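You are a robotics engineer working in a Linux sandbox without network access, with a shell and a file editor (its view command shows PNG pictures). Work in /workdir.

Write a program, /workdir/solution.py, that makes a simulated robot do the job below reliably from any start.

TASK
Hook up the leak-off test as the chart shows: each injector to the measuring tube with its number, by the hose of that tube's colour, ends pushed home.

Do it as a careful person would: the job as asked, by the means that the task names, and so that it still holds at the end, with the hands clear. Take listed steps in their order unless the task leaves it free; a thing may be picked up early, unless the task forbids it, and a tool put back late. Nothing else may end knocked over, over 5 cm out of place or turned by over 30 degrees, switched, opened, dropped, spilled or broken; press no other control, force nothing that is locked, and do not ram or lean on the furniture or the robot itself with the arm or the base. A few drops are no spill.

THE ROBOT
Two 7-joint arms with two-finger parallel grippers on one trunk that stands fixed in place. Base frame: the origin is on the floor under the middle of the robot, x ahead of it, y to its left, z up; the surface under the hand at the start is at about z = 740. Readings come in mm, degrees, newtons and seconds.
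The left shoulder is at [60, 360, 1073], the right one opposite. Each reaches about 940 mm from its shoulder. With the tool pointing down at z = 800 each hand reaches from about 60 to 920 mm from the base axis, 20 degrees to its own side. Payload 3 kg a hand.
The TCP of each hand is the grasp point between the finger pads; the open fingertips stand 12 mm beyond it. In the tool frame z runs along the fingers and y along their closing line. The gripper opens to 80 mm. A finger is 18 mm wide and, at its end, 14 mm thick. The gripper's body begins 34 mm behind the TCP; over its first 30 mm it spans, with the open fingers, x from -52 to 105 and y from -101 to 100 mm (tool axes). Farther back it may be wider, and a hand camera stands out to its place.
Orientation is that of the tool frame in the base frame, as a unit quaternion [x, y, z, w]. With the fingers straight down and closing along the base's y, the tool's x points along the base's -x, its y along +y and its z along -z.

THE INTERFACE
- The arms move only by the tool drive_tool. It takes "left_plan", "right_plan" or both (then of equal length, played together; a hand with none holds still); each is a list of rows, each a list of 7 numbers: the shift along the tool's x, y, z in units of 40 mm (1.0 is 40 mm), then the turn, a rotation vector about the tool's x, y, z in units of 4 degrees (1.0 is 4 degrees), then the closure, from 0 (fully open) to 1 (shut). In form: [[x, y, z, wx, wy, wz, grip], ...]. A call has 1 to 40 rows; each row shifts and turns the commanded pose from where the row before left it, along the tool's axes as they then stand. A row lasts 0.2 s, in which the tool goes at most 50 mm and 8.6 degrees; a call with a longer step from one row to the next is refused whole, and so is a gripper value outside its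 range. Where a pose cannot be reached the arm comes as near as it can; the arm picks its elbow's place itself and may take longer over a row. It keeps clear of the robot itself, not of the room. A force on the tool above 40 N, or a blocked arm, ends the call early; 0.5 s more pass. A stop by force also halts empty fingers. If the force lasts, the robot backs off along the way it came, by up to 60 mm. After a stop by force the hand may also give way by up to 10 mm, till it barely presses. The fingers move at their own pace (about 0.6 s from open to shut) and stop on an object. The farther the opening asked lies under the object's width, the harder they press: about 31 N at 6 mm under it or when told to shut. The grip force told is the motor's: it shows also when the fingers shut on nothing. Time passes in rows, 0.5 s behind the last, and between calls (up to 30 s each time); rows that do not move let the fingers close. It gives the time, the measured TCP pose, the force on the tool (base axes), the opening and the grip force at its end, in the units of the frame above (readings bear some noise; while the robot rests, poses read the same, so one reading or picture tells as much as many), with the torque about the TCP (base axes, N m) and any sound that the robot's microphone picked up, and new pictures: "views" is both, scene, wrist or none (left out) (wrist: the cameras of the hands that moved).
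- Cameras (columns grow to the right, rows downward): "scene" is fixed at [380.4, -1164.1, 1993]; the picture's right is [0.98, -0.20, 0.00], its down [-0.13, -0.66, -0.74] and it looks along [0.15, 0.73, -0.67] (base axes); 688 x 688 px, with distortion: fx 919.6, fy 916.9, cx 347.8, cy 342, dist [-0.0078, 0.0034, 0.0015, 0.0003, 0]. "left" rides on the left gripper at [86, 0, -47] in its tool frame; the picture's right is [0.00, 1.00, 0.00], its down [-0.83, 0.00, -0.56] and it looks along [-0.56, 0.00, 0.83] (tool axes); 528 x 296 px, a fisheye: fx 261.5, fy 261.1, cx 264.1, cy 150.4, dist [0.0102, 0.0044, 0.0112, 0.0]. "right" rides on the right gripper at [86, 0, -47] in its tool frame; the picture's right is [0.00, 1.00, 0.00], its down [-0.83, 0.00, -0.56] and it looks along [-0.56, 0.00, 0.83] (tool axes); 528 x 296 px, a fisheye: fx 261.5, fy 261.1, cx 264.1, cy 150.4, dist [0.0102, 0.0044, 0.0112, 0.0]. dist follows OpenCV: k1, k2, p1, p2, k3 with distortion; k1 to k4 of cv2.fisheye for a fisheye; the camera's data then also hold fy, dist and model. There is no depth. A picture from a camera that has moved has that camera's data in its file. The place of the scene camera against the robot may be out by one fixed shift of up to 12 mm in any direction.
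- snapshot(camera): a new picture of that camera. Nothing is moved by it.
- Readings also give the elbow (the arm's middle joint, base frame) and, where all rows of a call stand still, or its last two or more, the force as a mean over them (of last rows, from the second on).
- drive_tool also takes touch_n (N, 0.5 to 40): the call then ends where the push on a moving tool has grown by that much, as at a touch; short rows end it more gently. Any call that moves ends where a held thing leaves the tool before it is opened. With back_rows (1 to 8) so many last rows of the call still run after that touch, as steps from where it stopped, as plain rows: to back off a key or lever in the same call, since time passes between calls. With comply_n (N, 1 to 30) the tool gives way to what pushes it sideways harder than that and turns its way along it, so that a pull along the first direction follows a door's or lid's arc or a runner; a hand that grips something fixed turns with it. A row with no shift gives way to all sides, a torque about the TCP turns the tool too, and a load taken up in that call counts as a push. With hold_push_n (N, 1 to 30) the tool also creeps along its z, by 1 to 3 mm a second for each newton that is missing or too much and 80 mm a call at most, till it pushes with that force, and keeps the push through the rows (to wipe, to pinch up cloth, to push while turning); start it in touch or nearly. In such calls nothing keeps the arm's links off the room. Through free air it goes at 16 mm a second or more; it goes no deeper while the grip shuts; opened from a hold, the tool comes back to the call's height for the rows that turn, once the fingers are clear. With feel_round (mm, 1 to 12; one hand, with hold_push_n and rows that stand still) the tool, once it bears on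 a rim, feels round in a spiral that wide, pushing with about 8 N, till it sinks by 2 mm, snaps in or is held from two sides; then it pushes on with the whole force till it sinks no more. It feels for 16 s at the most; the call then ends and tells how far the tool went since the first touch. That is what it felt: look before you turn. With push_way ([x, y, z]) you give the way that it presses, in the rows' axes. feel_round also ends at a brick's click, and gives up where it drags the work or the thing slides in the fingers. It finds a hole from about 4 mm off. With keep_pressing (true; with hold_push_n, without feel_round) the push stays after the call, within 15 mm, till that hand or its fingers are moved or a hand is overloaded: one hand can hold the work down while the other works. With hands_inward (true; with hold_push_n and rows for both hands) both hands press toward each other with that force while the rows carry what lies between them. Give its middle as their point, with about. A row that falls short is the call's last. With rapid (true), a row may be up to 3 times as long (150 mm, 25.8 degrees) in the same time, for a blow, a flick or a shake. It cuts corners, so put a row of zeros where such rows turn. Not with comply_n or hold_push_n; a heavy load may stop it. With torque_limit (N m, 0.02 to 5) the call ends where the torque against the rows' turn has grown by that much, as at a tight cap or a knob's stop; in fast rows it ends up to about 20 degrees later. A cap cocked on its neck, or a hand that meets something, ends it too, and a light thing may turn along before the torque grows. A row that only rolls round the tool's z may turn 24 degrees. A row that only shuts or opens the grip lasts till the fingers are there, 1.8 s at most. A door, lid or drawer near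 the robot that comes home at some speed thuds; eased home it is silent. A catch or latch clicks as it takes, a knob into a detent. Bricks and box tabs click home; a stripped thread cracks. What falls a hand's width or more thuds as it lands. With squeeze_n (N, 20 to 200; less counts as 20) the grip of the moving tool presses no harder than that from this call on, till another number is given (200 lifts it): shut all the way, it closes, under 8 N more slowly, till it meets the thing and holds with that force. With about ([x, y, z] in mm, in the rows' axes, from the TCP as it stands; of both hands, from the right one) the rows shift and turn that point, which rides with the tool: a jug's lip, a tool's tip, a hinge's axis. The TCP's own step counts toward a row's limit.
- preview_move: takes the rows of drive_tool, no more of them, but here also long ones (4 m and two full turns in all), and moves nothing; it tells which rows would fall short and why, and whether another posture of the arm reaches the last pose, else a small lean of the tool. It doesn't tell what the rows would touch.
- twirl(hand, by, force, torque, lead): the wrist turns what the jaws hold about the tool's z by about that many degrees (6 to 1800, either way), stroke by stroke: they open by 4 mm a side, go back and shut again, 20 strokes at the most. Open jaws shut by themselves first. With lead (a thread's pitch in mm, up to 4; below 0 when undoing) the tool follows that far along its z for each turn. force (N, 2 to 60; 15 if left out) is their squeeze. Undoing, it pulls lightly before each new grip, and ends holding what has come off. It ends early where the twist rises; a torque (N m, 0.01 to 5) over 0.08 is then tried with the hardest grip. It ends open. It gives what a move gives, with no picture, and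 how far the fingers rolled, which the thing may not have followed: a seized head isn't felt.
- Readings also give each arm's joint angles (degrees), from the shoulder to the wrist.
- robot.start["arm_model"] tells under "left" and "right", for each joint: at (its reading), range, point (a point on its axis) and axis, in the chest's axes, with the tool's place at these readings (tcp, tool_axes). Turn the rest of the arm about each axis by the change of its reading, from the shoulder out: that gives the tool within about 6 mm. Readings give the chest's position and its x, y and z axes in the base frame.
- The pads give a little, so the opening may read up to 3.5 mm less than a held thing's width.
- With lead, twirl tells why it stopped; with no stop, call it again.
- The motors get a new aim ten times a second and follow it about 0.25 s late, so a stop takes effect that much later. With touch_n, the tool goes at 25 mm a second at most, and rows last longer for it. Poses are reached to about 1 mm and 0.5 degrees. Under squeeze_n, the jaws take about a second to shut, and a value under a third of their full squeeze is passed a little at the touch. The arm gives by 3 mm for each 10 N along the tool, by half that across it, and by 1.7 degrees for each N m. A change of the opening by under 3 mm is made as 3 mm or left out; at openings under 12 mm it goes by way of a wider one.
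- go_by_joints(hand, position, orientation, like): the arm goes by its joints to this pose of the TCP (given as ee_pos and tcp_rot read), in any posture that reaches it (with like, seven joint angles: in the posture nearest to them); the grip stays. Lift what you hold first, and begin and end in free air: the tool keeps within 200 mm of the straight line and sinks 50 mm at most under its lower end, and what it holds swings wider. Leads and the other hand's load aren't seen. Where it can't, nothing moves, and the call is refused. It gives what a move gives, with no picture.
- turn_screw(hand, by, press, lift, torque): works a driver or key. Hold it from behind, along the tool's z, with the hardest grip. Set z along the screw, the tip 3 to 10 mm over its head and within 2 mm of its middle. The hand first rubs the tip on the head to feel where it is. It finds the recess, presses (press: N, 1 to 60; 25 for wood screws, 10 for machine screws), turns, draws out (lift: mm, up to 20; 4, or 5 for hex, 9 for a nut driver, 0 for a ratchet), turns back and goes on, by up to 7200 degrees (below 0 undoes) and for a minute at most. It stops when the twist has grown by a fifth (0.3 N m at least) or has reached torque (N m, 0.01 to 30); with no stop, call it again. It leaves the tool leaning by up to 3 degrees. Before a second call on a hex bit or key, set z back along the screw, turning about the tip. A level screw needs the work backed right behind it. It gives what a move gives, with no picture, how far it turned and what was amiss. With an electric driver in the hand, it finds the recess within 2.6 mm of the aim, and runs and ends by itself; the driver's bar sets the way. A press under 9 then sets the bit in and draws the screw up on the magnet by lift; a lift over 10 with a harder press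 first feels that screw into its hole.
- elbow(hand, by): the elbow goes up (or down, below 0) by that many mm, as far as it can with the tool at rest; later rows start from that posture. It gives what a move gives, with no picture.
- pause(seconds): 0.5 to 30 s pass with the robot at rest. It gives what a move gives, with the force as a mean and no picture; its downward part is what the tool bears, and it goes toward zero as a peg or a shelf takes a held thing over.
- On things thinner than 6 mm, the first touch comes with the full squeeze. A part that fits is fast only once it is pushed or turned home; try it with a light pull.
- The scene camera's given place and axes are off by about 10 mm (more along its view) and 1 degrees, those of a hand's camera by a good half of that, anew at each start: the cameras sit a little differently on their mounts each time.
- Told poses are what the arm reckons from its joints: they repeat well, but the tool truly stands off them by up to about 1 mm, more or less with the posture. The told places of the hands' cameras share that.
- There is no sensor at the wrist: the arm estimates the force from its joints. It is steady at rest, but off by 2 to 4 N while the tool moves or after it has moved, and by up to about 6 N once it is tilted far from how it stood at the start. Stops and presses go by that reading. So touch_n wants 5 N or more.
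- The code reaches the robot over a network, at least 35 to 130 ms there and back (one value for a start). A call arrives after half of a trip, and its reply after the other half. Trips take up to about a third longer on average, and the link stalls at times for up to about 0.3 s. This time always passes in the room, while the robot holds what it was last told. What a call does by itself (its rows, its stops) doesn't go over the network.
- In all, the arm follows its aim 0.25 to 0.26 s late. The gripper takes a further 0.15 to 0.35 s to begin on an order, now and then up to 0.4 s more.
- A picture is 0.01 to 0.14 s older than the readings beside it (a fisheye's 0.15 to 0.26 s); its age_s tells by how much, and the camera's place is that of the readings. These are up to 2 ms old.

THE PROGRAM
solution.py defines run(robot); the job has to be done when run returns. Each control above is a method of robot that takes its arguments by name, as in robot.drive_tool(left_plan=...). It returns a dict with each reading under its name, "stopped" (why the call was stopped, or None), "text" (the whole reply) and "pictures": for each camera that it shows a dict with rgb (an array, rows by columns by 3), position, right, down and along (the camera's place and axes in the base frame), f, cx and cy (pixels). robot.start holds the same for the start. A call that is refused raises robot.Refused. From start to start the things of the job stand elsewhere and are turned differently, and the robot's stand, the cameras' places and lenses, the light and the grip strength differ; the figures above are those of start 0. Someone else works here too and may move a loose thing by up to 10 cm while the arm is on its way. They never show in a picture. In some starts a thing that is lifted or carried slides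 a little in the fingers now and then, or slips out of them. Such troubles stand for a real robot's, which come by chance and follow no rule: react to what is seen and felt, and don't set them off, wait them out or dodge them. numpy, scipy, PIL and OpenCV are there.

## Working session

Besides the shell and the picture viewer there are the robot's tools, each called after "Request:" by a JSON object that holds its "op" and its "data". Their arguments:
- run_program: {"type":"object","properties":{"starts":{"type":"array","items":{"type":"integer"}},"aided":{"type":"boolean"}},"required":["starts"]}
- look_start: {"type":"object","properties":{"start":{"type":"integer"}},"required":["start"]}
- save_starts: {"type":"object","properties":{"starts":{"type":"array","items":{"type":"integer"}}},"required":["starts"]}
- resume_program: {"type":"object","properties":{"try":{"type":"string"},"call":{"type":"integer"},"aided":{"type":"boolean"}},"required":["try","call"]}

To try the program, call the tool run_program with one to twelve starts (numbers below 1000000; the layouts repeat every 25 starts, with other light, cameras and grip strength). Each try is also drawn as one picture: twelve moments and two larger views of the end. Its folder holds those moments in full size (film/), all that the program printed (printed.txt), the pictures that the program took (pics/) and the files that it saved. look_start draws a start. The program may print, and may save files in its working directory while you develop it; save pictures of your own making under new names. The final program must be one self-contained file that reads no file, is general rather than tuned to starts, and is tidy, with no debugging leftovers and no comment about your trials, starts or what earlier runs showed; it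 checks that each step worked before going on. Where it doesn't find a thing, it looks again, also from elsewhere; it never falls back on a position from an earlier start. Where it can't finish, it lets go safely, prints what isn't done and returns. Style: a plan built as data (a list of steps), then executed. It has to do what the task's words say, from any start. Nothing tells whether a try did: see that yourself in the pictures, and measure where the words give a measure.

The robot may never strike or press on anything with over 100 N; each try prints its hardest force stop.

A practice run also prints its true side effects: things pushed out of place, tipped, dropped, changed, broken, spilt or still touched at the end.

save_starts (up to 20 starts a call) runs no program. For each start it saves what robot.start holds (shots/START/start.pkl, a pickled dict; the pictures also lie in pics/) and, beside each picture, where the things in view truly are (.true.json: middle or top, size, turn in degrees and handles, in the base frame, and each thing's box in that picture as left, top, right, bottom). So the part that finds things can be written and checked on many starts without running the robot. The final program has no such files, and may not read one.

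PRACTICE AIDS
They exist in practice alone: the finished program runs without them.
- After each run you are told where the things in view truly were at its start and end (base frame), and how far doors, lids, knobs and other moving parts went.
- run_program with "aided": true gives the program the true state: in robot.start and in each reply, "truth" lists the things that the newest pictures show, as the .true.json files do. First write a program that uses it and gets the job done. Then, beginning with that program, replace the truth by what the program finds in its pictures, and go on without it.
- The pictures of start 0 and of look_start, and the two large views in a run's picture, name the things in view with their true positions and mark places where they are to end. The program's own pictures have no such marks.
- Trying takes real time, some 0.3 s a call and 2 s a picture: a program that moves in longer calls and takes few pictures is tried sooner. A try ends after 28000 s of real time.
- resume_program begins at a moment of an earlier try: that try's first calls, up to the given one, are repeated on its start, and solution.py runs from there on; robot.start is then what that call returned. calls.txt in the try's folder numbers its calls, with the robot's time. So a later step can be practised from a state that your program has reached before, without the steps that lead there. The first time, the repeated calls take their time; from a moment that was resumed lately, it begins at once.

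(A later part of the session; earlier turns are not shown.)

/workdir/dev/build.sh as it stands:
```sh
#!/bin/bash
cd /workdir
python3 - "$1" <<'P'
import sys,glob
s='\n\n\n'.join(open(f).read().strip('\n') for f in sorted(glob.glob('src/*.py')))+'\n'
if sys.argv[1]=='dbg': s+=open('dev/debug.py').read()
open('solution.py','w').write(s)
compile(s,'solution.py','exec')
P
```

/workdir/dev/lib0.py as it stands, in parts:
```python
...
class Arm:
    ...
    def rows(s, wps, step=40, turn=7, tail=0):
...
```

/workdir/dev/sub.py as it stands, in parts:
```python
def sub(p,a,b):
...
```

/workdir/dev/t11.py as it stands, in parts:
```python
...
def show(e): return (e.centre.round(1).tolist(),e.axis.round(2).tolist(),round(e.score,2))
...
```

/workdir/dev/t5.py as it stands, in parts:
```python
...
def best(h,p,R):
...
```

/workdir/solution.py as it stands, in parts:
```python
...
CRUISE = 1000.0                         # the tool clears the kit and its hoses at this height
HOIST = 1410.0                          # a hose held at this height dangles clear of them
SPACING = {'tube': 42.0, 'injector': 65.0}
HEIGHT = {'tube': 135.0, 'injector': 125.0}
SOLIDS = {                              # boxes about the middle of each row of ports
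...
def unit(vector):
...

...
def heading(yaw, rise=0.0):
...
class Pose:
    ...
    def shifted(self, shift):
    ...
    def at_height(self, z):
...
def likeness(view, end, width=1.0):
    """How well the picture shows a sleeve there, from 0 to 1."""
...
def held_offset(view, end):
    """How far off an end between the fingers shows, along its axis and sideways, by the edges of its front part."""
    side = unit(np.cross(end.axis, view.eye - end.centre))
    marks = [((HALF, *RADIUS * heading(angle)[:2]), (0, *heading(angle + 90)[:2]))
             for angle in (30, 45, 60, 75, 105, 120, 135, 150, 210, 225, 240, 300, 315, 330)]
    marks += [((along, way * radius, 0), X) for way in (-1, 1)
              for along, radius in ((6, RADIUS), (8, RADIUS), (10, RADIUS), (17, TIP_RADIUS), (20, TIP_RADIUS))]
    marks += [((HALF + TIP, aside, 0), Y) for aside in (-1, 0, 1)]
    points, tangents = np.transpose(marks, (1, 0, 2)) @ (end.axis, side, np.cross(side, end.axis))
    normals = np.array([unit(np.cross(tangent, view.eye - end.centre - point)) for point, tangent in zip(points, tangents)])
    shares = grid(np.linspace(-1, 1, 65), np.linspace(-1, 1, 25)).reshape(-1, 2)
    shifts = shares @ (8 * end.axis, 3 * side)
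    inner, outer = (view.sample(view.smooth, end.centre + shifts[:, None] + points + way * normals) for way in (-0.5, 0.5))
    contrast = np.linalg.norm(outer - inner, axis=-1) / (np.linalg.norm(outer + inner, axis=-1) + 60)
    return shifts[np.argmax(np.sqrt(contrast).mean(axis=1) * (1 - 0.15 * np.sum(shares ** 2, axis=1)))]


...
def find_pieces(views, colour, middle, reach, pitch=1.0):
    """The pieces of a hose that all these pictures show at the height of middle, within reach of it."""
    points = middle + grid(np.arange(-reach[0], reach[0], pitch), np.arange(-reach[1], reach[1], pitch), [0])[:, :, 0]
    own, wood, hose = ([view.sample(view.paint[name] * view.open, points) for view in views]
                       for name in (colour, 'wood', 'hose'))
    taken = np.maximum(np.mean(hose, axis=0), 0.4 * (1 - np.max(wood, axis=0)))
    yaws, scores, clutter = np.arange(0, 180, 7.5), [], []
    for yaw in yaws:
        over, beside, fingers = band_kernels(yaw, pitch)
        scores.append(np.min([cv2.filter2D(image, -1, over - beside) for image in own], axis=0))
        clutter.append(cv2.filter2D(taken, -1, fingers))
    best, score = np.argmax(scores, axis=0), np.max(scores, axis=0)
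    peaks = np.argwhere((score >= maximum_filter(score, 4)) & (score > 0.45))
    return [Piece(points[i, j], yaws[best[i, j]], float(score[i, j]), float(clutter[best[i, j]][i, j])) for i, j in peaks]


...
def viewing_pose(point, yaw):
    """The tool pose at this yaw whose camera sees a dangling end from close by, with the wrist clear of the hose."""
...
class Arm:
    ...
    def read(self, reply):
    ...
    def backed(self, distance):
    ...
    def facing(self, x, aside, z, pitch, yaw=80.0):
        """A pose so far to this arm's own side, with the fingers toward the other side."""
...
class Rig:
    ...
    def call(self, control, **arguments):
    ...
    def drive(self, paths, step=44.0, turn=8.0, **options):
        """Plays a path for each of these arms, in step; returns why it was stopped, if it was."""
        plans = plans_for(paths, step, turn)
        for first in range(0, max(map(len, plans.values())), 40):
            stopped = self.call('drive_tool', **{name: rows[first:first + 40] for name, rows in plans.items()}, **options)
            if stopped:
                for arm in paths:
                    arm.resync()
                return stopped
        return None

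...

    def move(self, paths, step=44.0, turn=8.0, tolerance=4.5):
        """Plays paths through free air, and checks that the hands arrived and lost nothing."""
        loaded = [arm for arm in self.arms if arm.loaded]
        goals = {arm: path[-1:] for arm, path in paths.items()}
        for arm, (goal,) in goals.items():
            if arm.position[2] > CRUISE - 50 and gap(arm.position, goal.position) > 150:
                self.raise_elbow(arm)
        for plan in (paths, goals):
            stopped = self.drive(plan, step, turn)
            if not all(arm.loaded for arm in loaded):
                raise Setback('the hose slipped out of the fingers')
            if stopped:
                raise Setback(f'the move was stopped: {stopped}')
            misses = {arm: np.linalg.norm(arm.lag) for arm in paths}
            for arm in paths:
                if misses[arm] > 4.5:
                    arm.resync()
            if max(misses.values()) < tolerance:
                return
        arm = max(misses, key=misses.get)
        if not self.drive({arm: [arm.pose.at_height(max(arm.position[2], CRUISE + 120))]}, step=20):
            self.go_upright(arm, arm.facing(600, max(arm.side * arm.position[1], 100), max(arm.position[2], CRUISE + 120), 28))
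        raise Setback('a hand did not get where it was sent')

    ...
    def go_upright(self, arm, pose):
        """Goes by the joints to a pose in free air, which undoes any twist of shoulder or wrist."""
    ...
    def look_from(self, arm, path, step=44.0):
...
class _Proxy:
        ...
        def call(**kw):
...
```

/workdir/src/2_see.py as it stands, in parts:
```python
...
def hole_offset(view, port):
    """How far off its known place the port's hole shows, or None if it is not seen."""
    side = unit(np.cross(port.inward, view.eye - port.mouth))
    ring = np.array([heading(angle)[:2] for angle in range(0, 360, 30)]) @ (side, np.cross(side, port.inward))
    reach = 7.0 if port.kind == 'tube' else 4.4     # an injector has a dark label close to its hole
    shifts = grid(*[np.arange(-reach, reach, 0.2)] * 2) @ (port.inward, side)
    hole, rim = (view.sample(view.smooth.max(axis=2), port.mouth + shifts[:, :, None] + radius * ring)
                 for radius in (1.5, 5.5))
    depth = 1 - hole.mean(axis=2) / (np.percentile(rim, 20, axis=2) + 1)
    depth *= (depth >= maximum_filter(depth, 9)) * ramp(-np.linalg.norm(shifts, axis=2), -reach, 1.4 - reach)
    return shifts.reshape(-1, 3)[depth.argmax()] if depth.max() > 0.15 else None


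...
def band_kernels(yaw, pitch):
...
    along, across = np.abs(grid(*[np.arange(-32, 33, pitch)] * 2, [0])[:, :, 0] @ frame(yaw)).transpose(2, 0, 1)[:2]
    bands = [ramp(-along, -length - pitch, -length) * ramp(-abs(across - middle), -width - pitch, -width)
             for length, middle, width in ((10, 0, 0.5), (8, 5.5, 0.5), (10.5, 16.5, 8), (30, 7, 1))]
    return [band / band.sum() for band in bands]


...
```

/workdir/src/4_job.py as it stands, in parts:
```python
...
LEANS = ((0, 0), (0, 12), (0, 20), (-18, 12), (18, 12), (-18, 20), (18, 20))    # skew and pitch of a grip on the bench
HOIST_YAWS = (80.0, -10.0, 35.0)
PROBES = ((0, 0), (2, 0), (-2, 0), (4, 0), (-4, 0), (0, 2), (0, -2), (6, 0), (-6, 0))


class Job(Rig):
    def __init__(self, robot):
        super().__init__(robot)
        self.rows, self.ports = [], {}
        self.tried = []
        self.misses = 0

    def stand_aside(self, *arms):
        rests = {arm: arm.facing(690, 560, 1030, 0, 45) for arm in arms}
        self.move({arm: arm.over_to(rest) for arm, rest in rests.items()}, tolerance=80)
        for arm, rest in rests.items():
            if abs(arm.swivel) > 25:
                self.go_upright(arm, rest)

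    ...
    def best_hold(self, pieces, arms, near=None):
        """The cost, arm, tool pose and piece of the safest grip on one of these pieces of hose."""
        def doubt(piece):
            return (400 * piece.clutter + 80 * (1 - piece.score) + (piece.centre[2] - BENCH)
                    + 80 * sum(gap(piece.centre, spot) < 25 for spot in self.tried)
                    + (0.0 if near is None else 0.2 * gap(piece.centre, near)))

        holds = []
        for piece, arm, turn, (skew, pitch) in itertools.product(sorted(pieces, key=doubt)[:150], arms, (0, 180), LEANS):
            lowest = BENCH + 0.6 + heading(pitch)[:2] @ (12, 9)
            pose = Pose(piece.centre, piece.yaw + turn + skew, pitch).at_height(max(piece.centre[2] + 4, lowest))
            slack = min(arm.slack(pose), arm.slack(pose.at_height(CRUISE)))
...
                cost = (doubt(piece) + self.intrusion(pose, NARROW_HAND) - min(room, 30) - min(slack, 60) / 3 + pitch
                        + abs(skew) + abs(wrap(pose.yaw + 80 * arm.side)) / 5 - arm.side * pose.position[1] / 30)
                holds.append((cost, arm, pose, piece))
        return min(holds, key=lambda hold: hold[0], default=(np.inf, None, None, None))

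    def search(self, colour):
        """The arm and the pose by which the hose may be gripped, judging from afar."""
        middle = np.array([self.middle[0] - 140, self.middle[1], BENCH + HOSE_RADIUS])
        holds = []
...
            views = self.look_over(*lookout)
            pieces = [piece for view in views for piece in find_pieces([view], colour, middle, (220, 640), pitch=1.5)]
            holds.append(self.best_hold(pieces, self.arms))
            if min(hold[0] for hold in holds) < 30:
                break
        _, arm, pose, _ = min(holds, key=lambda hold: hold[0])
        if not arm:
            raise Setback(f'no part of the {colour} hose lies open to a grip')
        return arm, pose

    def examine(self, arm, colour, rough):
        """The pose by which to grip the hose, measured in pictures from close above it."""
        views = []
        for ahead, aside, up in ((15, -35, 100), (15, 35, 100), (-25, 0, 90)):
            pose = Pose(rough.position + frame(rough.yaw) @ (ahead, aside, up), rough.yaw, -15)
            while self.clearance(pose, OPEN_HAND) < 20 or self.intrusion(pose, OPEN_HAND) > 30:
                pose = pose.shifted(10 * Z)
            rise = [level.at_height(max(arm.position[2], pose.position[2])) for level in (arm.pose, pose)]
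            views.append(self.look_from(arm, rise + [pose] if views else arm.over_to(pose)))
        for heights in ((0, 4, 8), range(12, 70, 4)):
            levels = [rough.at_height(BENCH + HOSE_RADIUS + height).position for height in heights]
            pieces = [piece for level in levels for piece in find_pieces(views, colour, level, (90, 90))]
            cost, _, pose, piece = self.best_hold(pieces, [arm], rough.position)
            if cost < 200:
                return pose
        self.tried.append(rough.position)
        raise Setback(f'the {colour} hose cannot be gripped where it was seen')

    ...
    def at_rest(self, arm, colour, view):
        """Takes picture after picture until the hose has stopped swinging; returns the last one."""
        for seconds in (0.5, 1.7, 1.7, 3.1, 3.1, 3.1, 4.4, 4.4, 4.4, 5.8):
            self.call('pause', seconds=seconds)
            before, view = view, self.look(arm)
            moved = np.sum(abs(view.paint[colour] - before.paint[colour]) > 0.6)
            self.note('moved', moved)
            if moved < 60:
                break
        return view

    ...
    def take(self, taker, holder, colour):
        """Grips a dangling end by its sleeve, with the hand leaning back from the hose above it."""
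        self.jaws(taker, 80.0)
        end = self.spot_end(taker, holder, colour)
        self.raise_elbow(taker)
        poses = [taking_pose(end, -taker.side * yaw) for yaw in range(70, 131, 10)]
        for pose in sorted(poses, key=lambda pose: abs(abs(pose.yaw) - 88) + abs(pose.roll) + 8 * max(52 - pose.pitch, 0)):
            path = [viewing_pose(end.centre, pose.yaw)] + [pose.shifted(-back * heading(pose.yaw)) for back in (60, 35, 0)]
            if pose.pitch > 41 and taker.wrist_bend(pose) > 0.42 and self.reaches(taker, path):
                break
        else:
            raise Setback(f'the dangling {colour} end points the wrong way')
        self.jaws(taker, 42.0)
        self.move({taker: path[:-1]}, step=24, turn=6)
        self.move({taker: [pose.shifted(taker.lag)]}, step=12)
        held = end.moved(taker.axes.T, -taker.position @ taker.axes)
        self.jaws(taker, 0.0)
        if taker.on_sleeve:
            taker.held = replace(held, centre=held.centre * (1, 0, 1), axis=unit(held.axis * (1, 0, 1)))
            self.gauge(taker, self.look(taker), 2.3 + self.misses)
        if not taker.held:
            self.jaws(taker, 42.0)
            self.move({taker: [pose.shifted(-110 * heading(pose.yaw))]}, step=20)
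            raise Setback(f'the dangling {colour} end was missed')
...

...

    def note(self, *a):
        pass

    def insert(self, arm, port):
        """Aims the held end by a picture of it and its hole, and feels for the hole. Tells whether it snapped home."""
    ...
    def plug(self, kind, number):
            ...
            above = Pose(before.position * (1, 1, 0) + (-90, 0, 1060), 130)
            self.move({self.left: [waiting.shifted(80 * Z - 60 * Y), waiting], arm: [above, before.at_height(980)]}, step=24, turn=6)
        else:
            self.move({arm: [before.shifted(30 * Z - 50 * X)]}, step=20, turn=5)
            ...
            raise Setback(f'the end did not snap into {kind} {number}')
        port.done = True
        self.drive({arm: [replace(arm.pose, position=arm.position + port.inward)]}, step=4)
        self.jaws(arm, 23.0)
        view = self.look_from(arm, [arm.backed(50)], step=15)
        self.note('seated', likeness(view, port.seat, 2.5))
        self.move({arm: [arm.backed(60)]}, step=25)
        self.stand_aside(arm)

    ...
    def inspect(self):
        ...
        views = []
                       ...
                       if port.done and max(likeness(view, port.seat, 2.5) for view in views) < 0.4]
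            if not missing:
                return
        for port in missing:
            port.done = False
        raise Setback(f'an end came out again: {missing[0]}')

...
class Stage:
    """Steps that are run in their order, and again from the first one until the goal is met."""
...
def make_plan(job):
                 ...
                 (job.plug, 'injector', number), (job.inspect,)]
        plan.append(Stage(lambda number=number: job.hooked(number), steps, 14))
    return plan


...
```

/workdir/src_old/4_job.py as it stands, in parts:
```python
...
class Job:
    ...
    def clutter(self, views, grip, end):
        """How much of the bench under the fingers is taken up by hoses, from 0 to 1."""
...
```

View /workdir/v/a.png

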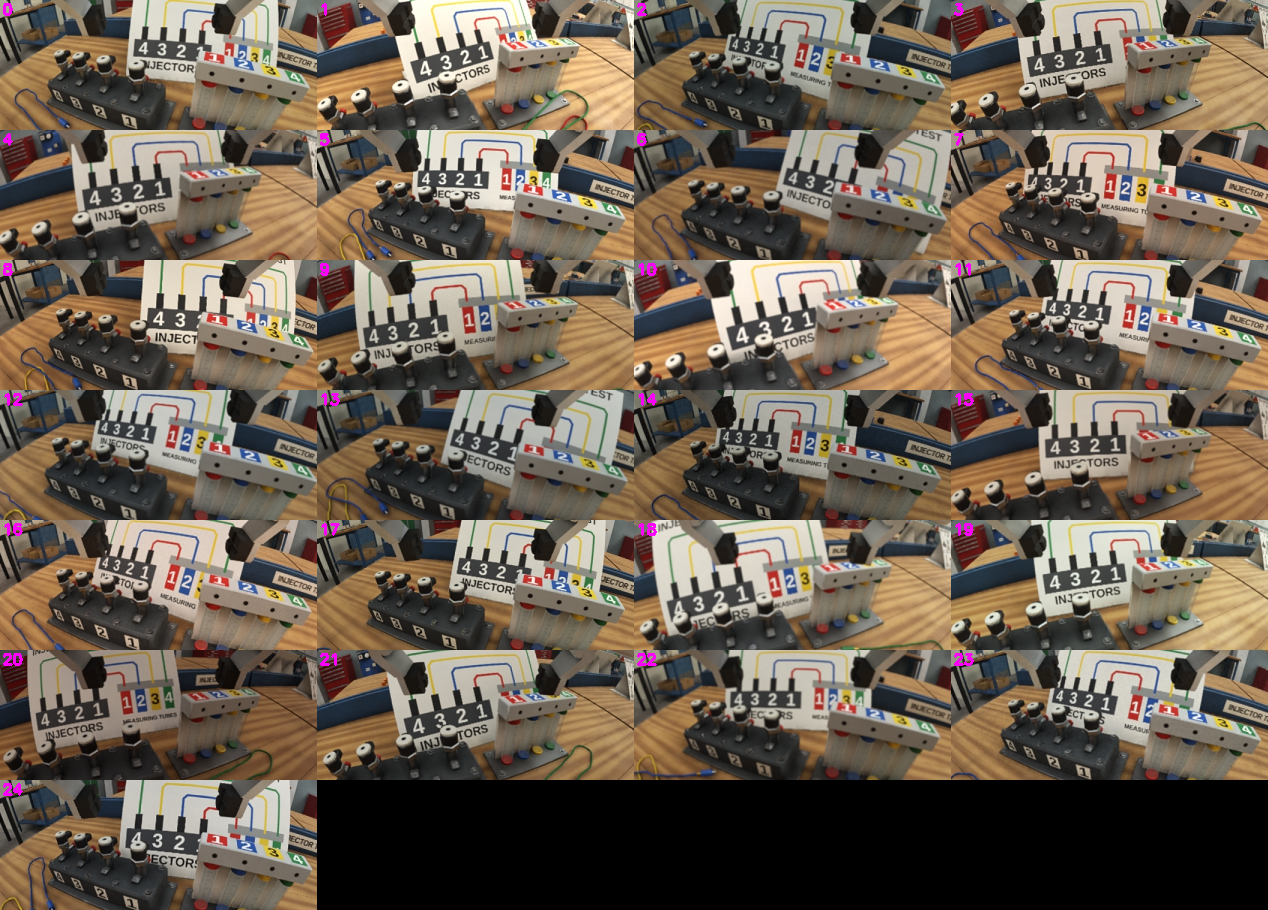

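```bash
cd /workdir && cp -r src src_028pre && python3 - <<'E'
exec(open('/workdir/dev/sub.py').read())
import re
s=open(J).read()
s=s.replace('''    def note(self, *a):
        pass

''','')
s=s.replace('''        view = self.look_from(arm, [arm.backed(50)], step=15)
        self.note('seated', likeness(view, port.seat, 2.5))
        self.move({arm: [arm.backed(60)]}, step=25)
''','''        self.move({arm: [arm.backed(110)]}, step=15, tolerance=ROUGHLY)
''')
s=re.sub(r'\n *self\.note\(.*','',s)
s=s.replace('tolerance=80','tolerance=ROUGHLY')
open(J,'w').write(s)
s=open(A).read().replace('tolerance=80','tolerance=ROUGHLY').replace('tolerance=4.5','tolerance=CLOSELY').replace('misses[arm] > 4.5','misses[arm] > CLOSELY')
open(A,'w').write(s)
sub(B,"SPACING = {","CLOSELY, ROUGHLY = 4.5, 80.0            # how near to its goal a hand has to come\nSPACING = {")
sub(B,"SPACING = {'tube': 42.0, 'injector': 65.0}\nHEIGHT = {'tube': 135.0, 'injector': 125.0}","SPACING = {'tube': 42.0, 'injector': 65.0}      # from port to port\nHEIGHT = {'tube': 135.0, 'injector': 125.0}     # of the ports above the bench")
sub(S,"# an injector has a dark label close to its hole","# dark print on the chart shows close behind an injector")
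sub(S,'''    normals = np.array([unit(np.cross(tangent, view.eye - end.centre - point)) for point, tangent in zip(points, tangents)])
''','''    normals = np.array([unit(normal) for normal in np.cross(tangents, view.eye - end.centre - points)])
''')
sub(S,"points + way * normals) for way in (-0.5, 0.5))","points + way * normals)\n                    for way in (-0.5, 0.5))")
sub(S,'''"""Averaging kernels along a line: over a hose, just beside it, under the fingers, and where a crossing hose would show."""''','''"""Averaging kernels along a line: over a hose, just beside it, under the fingers, and over a crossing hose."""''')
sub(S,"float(clutter[best[i, j]][i, j])) for i, j in peaks]","float(clutter[best[i, j]][i, j]))\n            for i, j in peaks]")
sub(A,'''            stopped = self.call('drive_tool', **{name: rows[first:first + 40] for name, rows in plans.items()}, **options)
''','''            part = {name: rows[first:first + 40] for name, rows in plans.items()}
            stopped = self.call('drive_tool', **part, **options)
''')
sub(A,'''        if not self.drive({arm: [arm.pose.at_height(max(arm.position[2], CRUISE + 120))]}, step=20):
            self.go_upright(arm, arm.facing(600, max(arm.side * arm.position[1], 100), max(arm.position[2], CRUISE + 120), 28))
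''','''        height = max(arm.position[2], CRUISE + 120)
        if not self.drive({arm: [arm.pose.at_height(height)]}, step=20):
            self.go_upright(arm, arm.facing(600, np.clip(arm.side * arm.position[1], 100, 430), height, 28))
''')
sub(J,'''            moved = np.sum(abs(view.paint[colour] - before.paint[colour]) > 0.6)
            if moved < 60:
''','''            if np.sum(abs(view.paint[colour] - before.paint[colour]) > 0.6) < 60:
''')
sub(J,'''        for pose in sorted(poses, key=lambda pose: abs(abs(pose.yaw) - 88) + abs(pose.roll) + 8 * max(52 - pose.pitch, 0)):
            path = [viewing_pose(end.centre, pose.yaw)] + [pose.shifted(-back * heading(pose.yaw)) for back in (60, 35, 0)]
''','''        poses.sort(key=lambda pose: abs(abs(pose.yaw) - 88) + abs(pose.roll) + 8 * max(52 - pose.pitch, 0))
        for pose in poses:
            path = [viewing_pose(end.centre, pose.yaw)]
            path += [pose.shifted(-back * heading(pose.yaw)) for back in (60, 35, 0)]
''')
sub(J,'''            self.move({self.left: [waiting.shifted(80 * Z - 60 * Y), waiting], arm: [above, before.at_height(980)]}, step=24, turn=6)
''','''            paths = {self.left: [waiting.shifted(80 * Z - 60 * Y), waiting], arm: [above, before.at_height(980)]}
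            self.move(paths, step=24, turn=6)
''')
sub(J,'''        holds = []
        for piece, arm, turn, (skew, pitch) in itertools.product(sorted(pieces, key=doubt)[:150], arms, (0, 180), LEANS):
''','''        holds, clearest = [], sorted(pieces, key=doubt)[:150]
        for piece, arm, turn, (skew, pitch) in itertools.product(clearest, arms, (0, 180), LEANS):
''')
sub(J,'''        self.rows, self.ports = [], {}
        self.tried = []
        self.misses = 0
''','''        self.rows, self.ports, self.middle = [], {}, None
        self.tried = []         # places on the bench where a grip was tried
        self.misses = 0         # attempts in a row at taking a dangling end
        self.inspected = True   # whether the plugged ends were looked at since the last one went in
''')
sub(J,"        port.done = True\n","        port.done, self.inspected = True, False\n")
sub(J,'''            if not missing:
                return
''','''            if not missing:
                self.inspected = True
                return
''')
sub(J,"steps, 14))\n    return plan\n","steps, 14))\n    return plan + [Stage(lambda: job.inspected, [(job.inspect,)], 3)]\n")
sub(J,"HOIST_YAWS = (80.0, -10.0, 35.0)\n","HOIST_YAWS = (80.0, -10.0, 35.0)    # the holding hand turns to the next of these when an end cannot be taken\n")
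sub(J,"(6, 0), (-6, 0))\n","(6, 0), (-6, 0))  # where to feel for a hole\n")
sub(J,'''"""The cost, arm, tool pose and piece of the safest''','''"""The cost, arm and tool pose of the safest''')
sub(J,"holds.append((cost, arm, pose, piece))","holds.append((cost, arm, pose))")
sub(J,"default=(np.inf, None, None, None))","default=(np.inf, None, None))")
sub(J,"_, arm, pose, _ = min(holds","_, arm, pose = min(holds")
sub(J,"cost, _, pose, piece = self.best_hold","cost, _, pose = self.best_hold")
E
dev/build.sh; awk 'length>120{print FNR": "$0}' solution.py; python3 -m pyflakes solution.py 2>&1 | head; cat src/4_job.py
```

```text
python3.13: No module named pyflakes
# ---------------------------------------------------------------- the job

PLUGGING_YAW = {'tube': 180.0, 'injector': -45.0}
LEANS = ((0, 0), (0, 12), (0, 20), (-18, 12), (18, 12), (-18, 20), (18, 20))    # skew and pitch of a grip on the bench
HOIST_YAWS = (80.0, -10.0, 35.0)    # the holding hand turns to the next of these when an end cannot be taken
PROBES = ((0, 0), (2, 0), (-2, 0), (4, 0), (-4, 0), (0, 2), (0, -2), (6, 0), (-6, 0))  # where to feel for a hole


class Job(Rig):
    def __init__(self, robot):
        super().__init__(robot)
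        self.rows, self.ports, self.middle = [], {}, None
        self.tried = []         # places on the bench where a grip was tried
        self.misses = 0         # attempts in a row at taking a dangling end
        self.inspected = True   # whether the plugged ends were looked at since the last one went in

    def stand_aside(self, *arms):
        rests = {arm: arm.facing(690, 560, 1030, 0, 45) for arm in arms}
        self.move({arm: arm.over_to(rest) for arm, rest in rests.items()}, tolerance=ROUGHLY)
        for arm, rest in rests.items():
            if abs(arm.swivel) > 25:
                self.go_upright(arm, rest)

    # ---- the kit

    def survey(self):
        """Finds the two rows of ports, and calibrates each hand camera on the row at its side."""
        sightings = []

        def sight(arm, pose):
            if arm.slack(pose) > 0:
                view = self.look_from(arm, arm.over_to(pose))
                sightings.append((view, dark_dots(view.rgb)))

        for kind, arm in (('tube', self.right), ('injector', self.left)):
            self.stand_aside(self.other(arm))
            for x, aside, z, pitch in ((650, 50, 990, 10), (650, -50, 990, 10), (690, 0, 960, 20), (660, 130, 970, 15),
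                                       (660, -130, 970, 15), (600, 0, 1000, 25), (720, 0, 1000, 5)):
                sight(arm, Pose(np.array([x, 140 * arm.side + aside, z]), 0, pitch))
                row = agreed_row(sightings, kind)
                if row:
                    break
            else:
                raise Setback(f'the {kind} ports were not found')
            for x, aside, z, yaw, pitch in ((-75, -60, 960, 35, 15), (-70, 0, 935, 0, 30), (-75, 60, 960, -35, 15),
                                            (-70, 0, 1000, 0, -15), (-150, 0, 950, 0, 5),
                                            (-90, -110 * arm.side, 965, -20 * arm.side, 18)):
                sight(arm, Pose(row.centre * (1, 1, 0) + (x, aside, z), yaw, pitch))
        self.rows, mounts, counts = adjust(sightings, [agreed_row(sightings, kind) for kind in SPACING])
        if min(counts.values()) < 14:
            raise Setback('too few ports were seen to calibrate the cameras')
        for arm in self.arms:
            arm.mount = mounts[arm.hand]
        self.number_ports(tube_colours([view for view, _ in sightings], self.rows[0]))

    def number_ports(self, colours):
        """As on the chart, both rows count outward from where they meet."""
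        self.middle = np.mean([row.centre for row in self.rows], axis=0)
        for row in self.rows:
            order = np.argsort(np.linalg.norm(row.mouths - self.middle, axis=1))
            for number, i in enumerate(order, 1):
                colour = colours[i] if row.kind == 'tube' else self.ports['tube', number].colour
                self.ports[row.kind, number] = Port(row.kind, number, row.mouths[i], row.yaw, colour)

    def pair(self, number):
        return [self.ports[kind, number] for kind in SPACING]

    def hooked(self, number):
        return bool(self.ports) and all(port.done for port in self.pair(number))

    def clearance(self, pose, hand):
        """The least distance between the hand in this pose and the kit, with the ends that sit in it."""
        points = pose.position + hand @ pose.axes.T
        return min(solid.clearance(points) for solid in self.rows + [port for port in self.ports.values() if port.done])

    def intrusion(self, pose, hand):
        """How far the hand in this pose reaches in among the hoses that are hooked up."""
        sides = [port.mouth[1] for port in self.ports.values() if self.hooked(port.number)]
        if not sides:
            return 0.0
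        x, y, z = (pose.position + hand @ pose.axes.T).T
        depths = np.min([x - self.middle[0] + 200, y - min(sides) + 40, max(sides) + 40 - y, 950 - z], axis=0)
        return max(depths.max(), 0.0)

    def look_over(self, x, y, pitch):
        """A picture of each half of the bench, from above."""
        self.move({arm: arm.over_to(Pose(self.middle * (1, 1, 0) + (x, y + 230 * arm.side, CRUISE), 0, pitch))
                   for arm in self.arms}, tolerance=ROUGHLY)
        for arm in self.arms:
            self.jaws(arm, 80.0)
        return [self.look(arm) for arm in self.arms]

    # ---- getting a hose off the bench

    def best_hold(self, pieces, arms, near=None):
        """The cost, arm and tool pose of the safest grip on one of these pieces of hose."""
        def doubt(piece):
            return (400 * piece.clutter + 80 * (1 - piece.score) + (piece.centre[2] - BENCH)
                    + 80 * sum(gap(piece.centre, spot) < 25 for spot in self.tried)
                    + (0.0 if near is None else 0.2 * gap(piece.centre, near)))

        holds, clearest = [], sorted(pieces, key=doubt)[:150]
        for piece, arm, turn, (skew, pitch) in itertools.product(clearest, arms, (0, 180), LEANS):
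            lowest = BENCH + 0.6 + heading(pitch)[:2] @ (12, 9)
            pose = Pose(piece.centre, piece.yaw + turn + skew, pitch).at_height(max(piece.centre[2] + 4, lowest))
            slack = min(arm.slack(pose), arm.slack(pose.at_height(CRUISE)))
            if slack > 10 and (room := self.clearance(pose, NARROW_HAND)) > 8:
                cost = (doubt(piece) + self.intrusion(pose, NARROW_HAND) - min(room, 30) - min(slack, 60) / 3 + pitch
                        + abs(skew) + abs(wrap(pose.yaw + 80 * arm.side)) / 5 - arm.side * pose.position[1] / 30)
                holds.append((cost, arm, pose))
        return min(holds, key=lambda hold: hold[0], default=(np.inf, None, None))

    def search(self, colour):
        """The arm and the pose by which the hose may be gripped, judging from afar."""
        middle = np.array([self.middle[0] - 140, self.middle[1], BENCH + HOSE_RADIUS])
        holds = []
        for lookout in ((-140, 0, -25), (-90, 0, -25), (-200, 100, -15), (-200, -100, -15)):
            views = self.look_over(*lookout)
            pieces = [piece for view in views for piece in find_pieces([view], colour, middle, (220, 640), pitch=1.5)]
            holds.append(self.best_hold(pieces, self.arms))
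            if min(hold[0] for hold in holds) < 30:
                break
        _, arm, pose = min(holds, key=lambda hold: hold[0])
        if not arm:
            raise Setback(f'no part of the {colour} hose lies open to a grip')
        return arm, pose

    def examine(self, arm, colour, rough):
        """The pose by which to grip the hose, measured in pictures from close above it."""
        views = []
        for ahead, aside, up in ((15, -35, 100), (15, 35, 100), (-25, 0, 90)):
            pose = Pose(rough.position + frame(rough.yaw) @ (ahead, aside, up), rough.yaw, -15)
            while self.clearance(pose, OPEN_HAND) < 20 or self.intrusion(pose, OPEN_HAND) > 30:
                pose = pose.shifted(10 * Z)
            rise = [level.at_height(max(arm.position[2], pose.position[2])) for level in (arm.pose, pose)]
            views.append(self.look_from(arm, rise + [pose] if views else arm.over_to(pose)))
        for heights in ((0, 4, 8), range(12, 70, 4)):
            levels = [rough.at_height(BENCH + HOSE_RADIUS + height).position for height in heights]
            pieces = [piece for level in levels for piece in find_pieces(views, colour, level, (90, 90))]
            cost, _, pose = self.best_hold(pieces, [arm], rough.position)
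            if cost < 200:
                return pose
        self.tried.append(rough.position)
        raise Setback(f'the {colour} hose cannot be gripped where it was seen')

    def pick(self, colour):
        arm, rough = self.search(colour)
        self.stand_aside(self.other(arm))
        pose = self.examine(arm, colour, rough)
        self.tried.append(pose.position)
        self.jaws(arm, 19.0)
        height = max(arm.position[2], pose.position[2] + 70)
        self.move({arm: [arm.pose.at_height(height), pose.at_height(height)]}, step=30)
        self.raise_elbow(arm)
        self.move({arm: [pose.shifted(14 * Z)]}, step=25)
        self.drive({arm: [pose.shifted(arm.lag)]}, step=1.5, touch_n=12)
        if arm.position[2] < pose.position[2] + 3:
            self.jaws(arm, 0.0)
        if not arm.loaded or arm.opening > 2 * HOSE_RADIUS + 1:
            self.jaws(arm, 19.0)
            self.move({arm: [arm.pose.shifted(20 * Z), arm.pose.at_height(CRUISE)]}, step=25)
            raise Setback(f'the grip missed the {colour} hose')
        top = self.hoist_pose(arm)
        outward = np.clip(arm.side * (pose.position[1] - top.position[1]), 0, 360) * arm.side * Y
        self.move({arm: [arm.pose.shifted(260 * Z), top.shifted(outward)]}, step=20, turn=5)

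    def lift(self, number):
        """Gets the hose into a hand, with both of its ends out of their ports."""
        for port in self.pair(number):
            if port.done:
                self.unplug(port)
        if self.misses > len(HOIST_YAWS):
            self.let_go()
        if not any(arm.loaded for arm in self.arms):
            self.misses = 0
            self.pick(self.pair(number)[0].colour)

    # ---- taking the ends in the air

    def hoist_pose(self, arm, yaw=80.0):
        return arm.facing(min(self.middle[0] - 150, 615), 70, HOIST, 28, yaw)

    def at_rest(self, arm, colour, view):
        """Takes picture after picture until the hose has stopped swinging; returns the last one."""
        for seconds in (0.5, 1.7, 1.7, 3.1, 3.1, 3.1, 4.4, 4.4, 4.4, 5.8):
            self.call('pause', seconds=seconds)
            before, view = view, self.look(arm)
            if np.sum(abs(view.paint[colour] - before.paint[colour]) > 0.6) < 60:
                break
        return view

    def watch(self, taker, colour, poses, count, middle, reach, step):
        """Looks from pose after pose, until that many pictures in a row agree on ends that hang still."""
        views, ends = [], []
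        for pose in (pose for pose in poses if taker.slack(pose) > 10):
            view = self.look_from(taker, [pose], step=36)
            views = views[1 - count:] + [view if views else self.at_rest(taker, colour, view)]
            if len(views) == count:
                earlier, ends = ends, dangling_ends(views, colour, middle, reach, step)
                sure = [end for end in ends if end.score > 0.8
                        or any(gap(end.centre, other.centre) < 1.4 * step for other in earlier)]
                if sure:
                    return sure
        raise Setback(f'no dangling end of the {colour} hose is seen')

    def spot_end(self, taker, holder, colour):
        """The dangling end nearest to the taker, found from afar and then measured from close by."""
        places = [holder.position * (1, 1, 0) + (ahead, 370 * taker.side, z) for ahead, z in
                  ((-50, 1110), (45, 1150), (140, 1100), (30, 1060), (-60, 1080), (50, 1180), (140, 1080))]
        poses = [Pose(place, bearing(holder.position - place), 48) for place in places]
        ends = self.watch(taker, colour, poses, 3, holder.position - 355 * Z, (160, 170, 165), 6)
        rough = max(ends, key=lambda end: taker.side * end.centre[1]).centre
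        poses = [viewing_pose(rough, -taker.side * yaw) for yaw in (45, 70, 95, 118, 85, 50, 80, 110, 65)]
        self.move({taker: [viewing_pose(rough, -taker.side * 80).shifted(80 * taker.side * Y)]}, tolerance=ROUGHLY)
        return min(self.watch(taker, colour, poses, 4, rough, (45, 45, 60), 3), key=lambda end: gap(end.centre, rough))

    def gauge(self, arm, view, leeway=6.0):
        """Measures how far along the held end lies in the fingers; returns how far to the side it shows."""
        end = arm.held.moved(arm.axes, arm.position)
        offset = held_offset(view, end)
        arm.held = replace(arm.held, centre=arm.held.centre + offset @ end.axis * arm.held.axis)
        if not -4 < (arm.held.centre - GRIP.centre) @ GRIP.axis < leeway:
            arm.held = None
        return offset @ arm.axes[:, 1]

    def take(self, taker, holder, colour):
        """Grips a dangling end by its sleeve, with the hand leaning back from the hose above it."""
        self.jaws(taker, 80.0)
        end = self.spot_end(taker, holder, colour)
        self.raise_elbow(taker)
        poses = [taking_pose(end, -taker.side * yaw) for yaw in range(70, 131, 10)]
        poses.sort(key=lambda pose: abs(abs(pose.yaw) - 88) + abs(pose.roll) + 8 * max(52 - pose.pitch, 0))
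        for pose in poses:
            path = [viewing_pose(end.centre, pose.yaw)]
            path += [pose.shifted(-back * heading(pose.yaw)) for back in (60, 35, 0)]
            if pose.pitch > 41 and taker.wrist_bend(pose) > 0.42 and self.reaches(taker, path):
                break
        else:
            raise Setback(f'the dangling {colour} end points the wrong way')
        self.jaws(taker, 42.0)
        self.move({taker: path[:-1]}, step=24, turn=6)
        self.move({taker: [pose.shifted(taker.lag)]}, step=12)
        held = end.moved(taker.axes.T, -taker.position @ taker.axes)
        self.jaws(taker, 0.0)
        if taker.on_sleeve:
            taker.held = replace(held, centre=held.centre * (1, 0, 1), axis=unit(held.axis * (1, 0, 1)))
            self.gauge(taker, self.look(taker), 2.3 + self.misses)
        if not taker.held:
            self.jaws(taker, 42.0)
            self.move({taker: [pose.shifted(-110 * heading(pose.yaw))]}, step=20)
            raise Setback(f'the dangling {colour} end was missed')
        if not holder.held:
            drop = np.sqrt(max(gap(taker.position, holder.position) ** 2 - 200 ** 2, 100 ** 2)) - 20
            outward = replace(pose, position=holder.position + 190 * taker.side * Y - drop * Z)
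            self.move({taker: [outward]}, step=22, tolerance=ROUGHLY)

    def hand_over(self, arm):
        """Lets go of a hose that both hands hold, so that it hangs from the other one."""
        holder = self.other(arm)
        beside = self.hoist_pose(arm).shifted(-(380 if arm.on_sleeve and holder.on_sleeve else 60) * Z)
        self.move({holder: holder.over_to(self.hoist_pose(holder)), arm: arm.over_to(beside)}, step=22, turn=6)
        self.jaws(arm, 60.0)
        self.move({arm: [beside.shifted(20 * Z), beside.shifted(200 * arm.side * Y + 40 * X)]}, step=25)

    def take_ends(self, number):
        """Changes grips until each hand holds an end fit for plugging."""
        for _ in range(2):
            holder = max(self.arms, key=lambda arm: (arm.held is not None, arm.loaded))
            taker = self.other(holder)
            if taker.held:
                return
            if taker.loaded:
                self.hand_over(taker)
            else:
                self.stand_aside(taker)
            top = self.hoist_pose(holder, HOIST_YAWS[self.misses % len(HOIST_YAWS)])
            self.move({holder: holder.over_to(top)}, step=22, turn=6)
            self.misses += 1
            self.take(taker, holder, self.pair(number)[0].colour)
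            self.misses = 0

    # ---- plugging

    def arm_for(self, port):
        return self.right if port.kind == 'tube' else self.left

    def push(self, arm, port, spot):
        """Pushes the held end in at this spot by stages, and rocks it if it binds. Tells whether it got in."""
        held, yaw = arm.held, arm.pose.yaw
        up = np.cross(heading(yaw + 90), port.inward)

        def pose(depth, tilt=0.0):
            axis = heading(tilt)[:2] @ (port.inward, up)
            return pose_for(End(port.colour, spot + depth * port.inward - (HALF + TIP) * axis, axis), yaw, held)

        self.move({arm: [pose(-4)]}, step=10)
        lag, unloaded, self.sounds = arm.lag, arm.force, ''
        for depth in range(6, 30, 2):
            self.drive({arm: [pose(depth).shifted(lag)]}, step=2.5)
            short, force = (pose(TIP).position - arm.position) @ port.inward, (unloaded - arm.force) @ port.inward
            if force > 15 and short > max(TIP - 0.6 - force / 7, TIP - 3.6):
                self.drive({arm: [pose(-8)]}, step=6)
                return False
            if 'snap' in self.sounds or force > 24 or not arm.held:
                break
        for tilt in (3, -3, -6, 0, 6, 11, 5, -1):
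            if 'snap' not in self.sounds and arm.held:
                self.drive({arm: [pose(depth, tilt).shifted(lag)]}, step=2, turn=2)
        return True

    def insert(self, arm, port):
        """Aims the held end by a picture of it and its hole, and feels for the hole. Tells whether it snapped home."""
        view, aside = self.look(arm), arm.axes[:, 1]
        shown, hole, spot = self.gauge(arm, view), hole_offset(view, port), port.mouth
        if hole is not None:
            spot = spot + hole @ port.inward * port.inward + (hole @ aside - shown) * aside
        for probe in PROBES:
            if not arm.held:
                break
            if self.push(arm, port, spot + np.dot(probe, (np.cross(aside, port.inward), aside))):
                return 'snap' in self.sounds
        return False

    def plug(self, kind, number):
        port = self.ports[kind, number]
        arm = self.arm_for(port)
        if not arm.held:
            raise Setback(f'the end for {kind} {number} is not held')
        before = pose_for(port.seat, port.yaw + PLUGGING_YAW[kind], arm.held).shifted(-58 * port.inward)
        waiting = self.left.facing(self.middle[0] - 130, self.ports['tube', number].mouth[1] + 300, 1030, 30, 60)
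        if kind == 'tube':
            above = Pose(before.position * (1, 1, 0) + (-90, 0, 1060), 130)
            paths = {self.left: [waiting.shifted(80 * Z - 60 * Y), waiting], arm: [above, before.at_height(980)]}
            self.move(paths, step=24, turn=6)
        else:
            self.move({arm: [before.shifted(30 * Z - 50 * X)]}, step=20, turn=5)
        self.move({arm: [before]}, step=16, turn=5)
        if not self.insert(arm, port):
            arm.held = None
            self.move({arm: [before]}, step=6, turn=3)
            self.move({arm: [before.at_height(980) if kind == 'tube' else waiting]}, step=16, turn=5)
            raise Setback(f'the end did not snap into {kind} {number}')
        port.done, self.inspected = True, False
        self.drive({arm: [replace(arm.pose, position=arm.position + port.inward)]}, step=4)
        self.jaws(arm, 23.0)
        self.move({arm: [arm.backed(110)]}, step=15, tolerance=ROUGHLY)
        self.stand_aside(arm)

    def unplug(self, port):
        """Pulls a seated end out, so that the other end of its hose can be taken in the air."""
        arm = self.arm_for(port)
        home = pose_for(port.seat, port.yaw + PLUGGING_YAW[port.kind])
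        self.jaws(arm, 25.0)
        self.move({arm: arm.over_to(home.shifted(-100 * home.axes[:, 2]))})
        self.move({arm: [home.shifted(-15 * home.axes[:, 2])]}, step=15)
        self.drive({arm: [home.shifted(arm.lag)]}, step=3, touch_n=12)
        self.jaws(arm, 0.0)
        port.done = False
        if arm.on_sleeve:
            self.move({arm: [home.shifted(-20 * port.inward), home.shifted(-45 * port.inward)]}, step=3)
            arm.held = replace(GRIP, colour=port.colour) if arm.on_sleeve else None
        else:
            self.jaws(arm, 25.0)
            self.move({arm: [arm.backed(100)]}, step=15)

    def inspect(self):
        """Checks that every end that was plugged is still in its port."""
        views = []
        for lookout in ((-150, 0, 10), (-190, 70, 15), (-190, -70, 15)):
            views += self.look_over(*lookout)
            missing = [port for port in self.ports.values()
                       if port.done and max(likeness(view, port.seat, 2.5) for view in views) < 0.4]
            if not missing:
                self.inspected = True
                return
        for port in missing:
            port.done = False
        raise Setback(f'an end came out again: {missing[0]}')

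    def lay_down(self, arm):
        """Lays whatever the hand holds along the bench, and takes the hand clear."""
        try:
            if arm.loaded and self.other(arm).loaded:
                self.hand_over(arm)
            elif arm.loaded:
                anchors = [port.mouth[1] for port in self.ports.values() if port.done and not self.hooked(port.number)]
                start = arm.side * anchors[0] if anchors else arm.side * self.middle[1] + 120
                path = [arm.facing(self.middle[0] - 160, start + aside, z, 0)
                        for aside, z in ((140, 1150), (210, 1000), (330, BENCH + 45))]
                self.move({arm: arm.over_to(path[0]) + path[1:]}, step=20, turn=5, tolerance=ROUGHLY)
        finally:
            self.jaws(arm, 60.0)
        self.stand_aside(arm)

    def let_go(self):
        for arm in sorted(self.arms, key=lambda arm: arm.loaded):
            attempt([(self.lay_down, arm)])


# ---------------------------------------------------------------- the plan

@dataclass
class Stage:
    """Steps that are run in their order, and again from the first one until the goal is met."""
    goal: object
    steps: list
    attempts: int


def make_plan(job):
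    plan = [Stage(lambda: bool(job.ports), [(job.survey,)], 2)]
    for number in (1, 2, 3, 4):
        steps = [(job.lift, number), (job.take_ends, number), (job.plug, 'tube', number),
                 (job.plug, 'injector', number), (job.inspect,)]
        plan.append(Stage(lambda number=number: job.hooked(number), steps, 14))
    return plan + [Stage(lambda: job.inspected, [(job.inspect,)], 3)]


def attempt(steps):
    try:
        for action, *arguments in steps:
            action(*arguments)
    except Setback as setback:
        print('Setback:', setback)


def run(robot):
    job = Job(robot)
    plan = make_plan(job)
    while stage := next((stage for stage in plan if stage.attempts and not stage.goal()), None):
        stage.attempts -= 1
        attempt(stage.steps)
        if not (stage.attempts or stage.goal()):
            job.let_go()
            if not job.ports:
                break
    job.let_go()
    for port in job.ports.values():
        if not port.done:
            print('Not done:', port)
    if not job.ports:
        print('Not done: the kit was not found, no hose is hooked up')
```

```bash
cd /workdir && wc -l src/*.py solution.py && cat dev/build.sh && cat src/1_base.py
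```

```text
   160 src/1_base.py
   313 src/2_see.py
   216 src/3_arm.py
   442 src/4_job.py
  1137 solution.py
  2268 total
#!/bin/bash
cd /workdir
python3 - "$1" <<'P'
import sys,glob
s='\n\n\n'.join(open(f).read().strip('\n') for f in sorted(glob.glob('src/*.py')))+'\n'
if sys.argv[1]=='dbg': s+=open('dev/debug.py').read()
open('solution.py','w').write(s)
compile(s,'solution.py','exec')
P
"""Hooks up the injector leak-off test.

The hand cameras locate the tube and injector ports, and are calibrated on them.  One hand
lifts a hose off the bench until its ends dangle.  The hands then take the two ends in the
air, the right one pushes its end into the tube and the left one its end into the injector.
Lengths are in mm, angles in degrees, positions in the base frame.
"""
import itertools
from copy import copy
from dataclasses import dataclass, replace

import cv2
import numpy as np
from scipy.ndimage import gaussian_filter, maximum_filter
from scipy.optimize import least_squares, linear_sum_assignment
from scipy.spatial.transform import Rotation

X, Y, Z = np.eye(3)
COLOURS = ('red', 'blue', 'yellow', 'green')

BENCH = 740.0
RADIUS, HALF, TIP = 7.0, 13.0, 10.0     # a hose end: radius and half length of its sleeve, length of its tip
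TIP_RADIUS, HOSE_RADIUS = 2.25, 2.5
CRUISE = 1000.0                         # the tool clears the kit and its hoses at this height
HOIST = 1410.0                          # a hose held at this height dangles clear of them
CLOSELY, ROUGHLY = 4.5, 80.0            # how near to its goal a hand has to come
SPACING = {'tube': 42.0, 'injector': 65.0}      # from port to port
HEIGHT = {'tube': 135.0, 'injector': 125.0}     # of the ports above the bench
SOLIDS = {                              # boxes about the middle of each row of ports
    'tube': [((0, -86, -135), (28, 86, 12)), ((-24, -100, -135), (51, 100, -128))],
    'injector': [((-45, -136, -125), (45, 136, -61)), ((-60, -156, -125), (60, 156, -118)),
                 ((-30, -110, -65), (30, 110, -52)), ((-16, -114, -65), (30, 114, 0))],
}


class Setback(Exception):
    """An attempt did not work; the step may be tried again."""


def unit(vector):
    return vector / max(np.linalg.norm(vector), 1e-9)


def gap(a, b):
    return float(np.linalg.norm(np.subtract(a, b)))


def wrap(angle):
    return (angle + 180.0) % 360.0 - 180.0


def heading(yaw, rise=0.0):
    yaw, rise = np.radians([yaw, rise])
    return np.array([np.cos(yaw) * np.cos(rise), np.sin(yaw) * np.cos(rise), np.sin(rise)])


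def bearing(vector):
    return float(np.degrees(np.arctan2(vector[1], vector[0])))


def frame(yaw):
    return np.stack([heading(yaw), heading(yaw + 90), Z], axis=1)


def corners(low, high):
    return np.array(list(itertools.product(*zip(low, high))), float)


def box_distance(points, low, high):
    return np.linalg.norm(points - np.clip(points, low, high), axis=1).min()


def grid(*ranges):
    return np.stack(np.meshgrid(*ranges, indexing='ij'), axis=-1).astype(float)


@dataclass
class Pose:
    """A tool pose. With a positive pitch the fingers lean toward yaw; roll tips the hand about that heading."""
    position: np.ndarray
    yaw: float = 0.0
    pitch: float = 0.0
    roll: float = 0.0

    @property
    def angles(self):
        return np.array([self.yaw, self.pitch, self.roll])

    @property
    def axes(self):
        return Rotation.from_euler('ZXY', [self.yaw, self.roll, 180 - self.pitch], degrees=True).as_matrix()

    def shifted(self, shift):
        return replace(self, position=self.position + shift)

    def at_height(self, z):
        return self.shifted(Z * (z - self.position[2]))

    def toward(self, other, share):
        return Pose(self.position + share * (other.position - self.position),
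                    *(self.angles + share * (other.angles - self.angles)))

    def steps_to(self, other, step, turn):
        return int(max(gap(self.position, other.position) / step, abs(self.angles - other.angles).sum() / turn)) + 1


@dataclass
class End:
    """A hose end: the middle of its sleeve, and the way its tip points."""
    colour: str
    centre: np.ndarray
    axis: np.ndarray
    score: float = 0.0

    def moved(self, axes, shift):
        return replace(self, centre=axes @ self.centre + shift, axis=axes @ self.axis)


@dataclass
class Port:
    kind: str
    number: int
    mouth: np.ndarray
    yaw: float
    colour: str
    done: bool = False

    @property
    def inward(self):
        return heading(self.yaw) if self.kind == 'tube' else -Z

    @property
    def seat(self):
        """The hose end as it sits in this port."""
        return End(self.colour, self.mouth - HALF * self.inward, self.inward)

    def clearance(self, points):
        """The least distance from the points to the end that sits in this port, or to the space under it."""
        span = np.array([self.mouth, self.mouth - 42 * self.inward])
        return box_distance(points, span.min(axis=0) * (1, 1, 0), span.max(axis=0)) - RADIUS

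    def __str__(self):
        return f'{self.colour} hose to {self.kind} {self.number}'


@dataclass
class Row:
    """The four ports of the rack or of the injector block."""
    kind: str
    centre: np.ndarray
    yaw: float = 0.0

    @property
    def mouths(self):
        return self.centre + np.outer(np.arange(4) - 1.5, heading(self.yaw + 90)) * SPACING[self.kind]

    def clearance(self, points):
        """The least distance from the points to the solid parts that carry this row."""
        local = (points - self.centre) @ frame(self.yaw)
        return min(box_distance(local, *box) for box in SOLIDS[self.kind])
```

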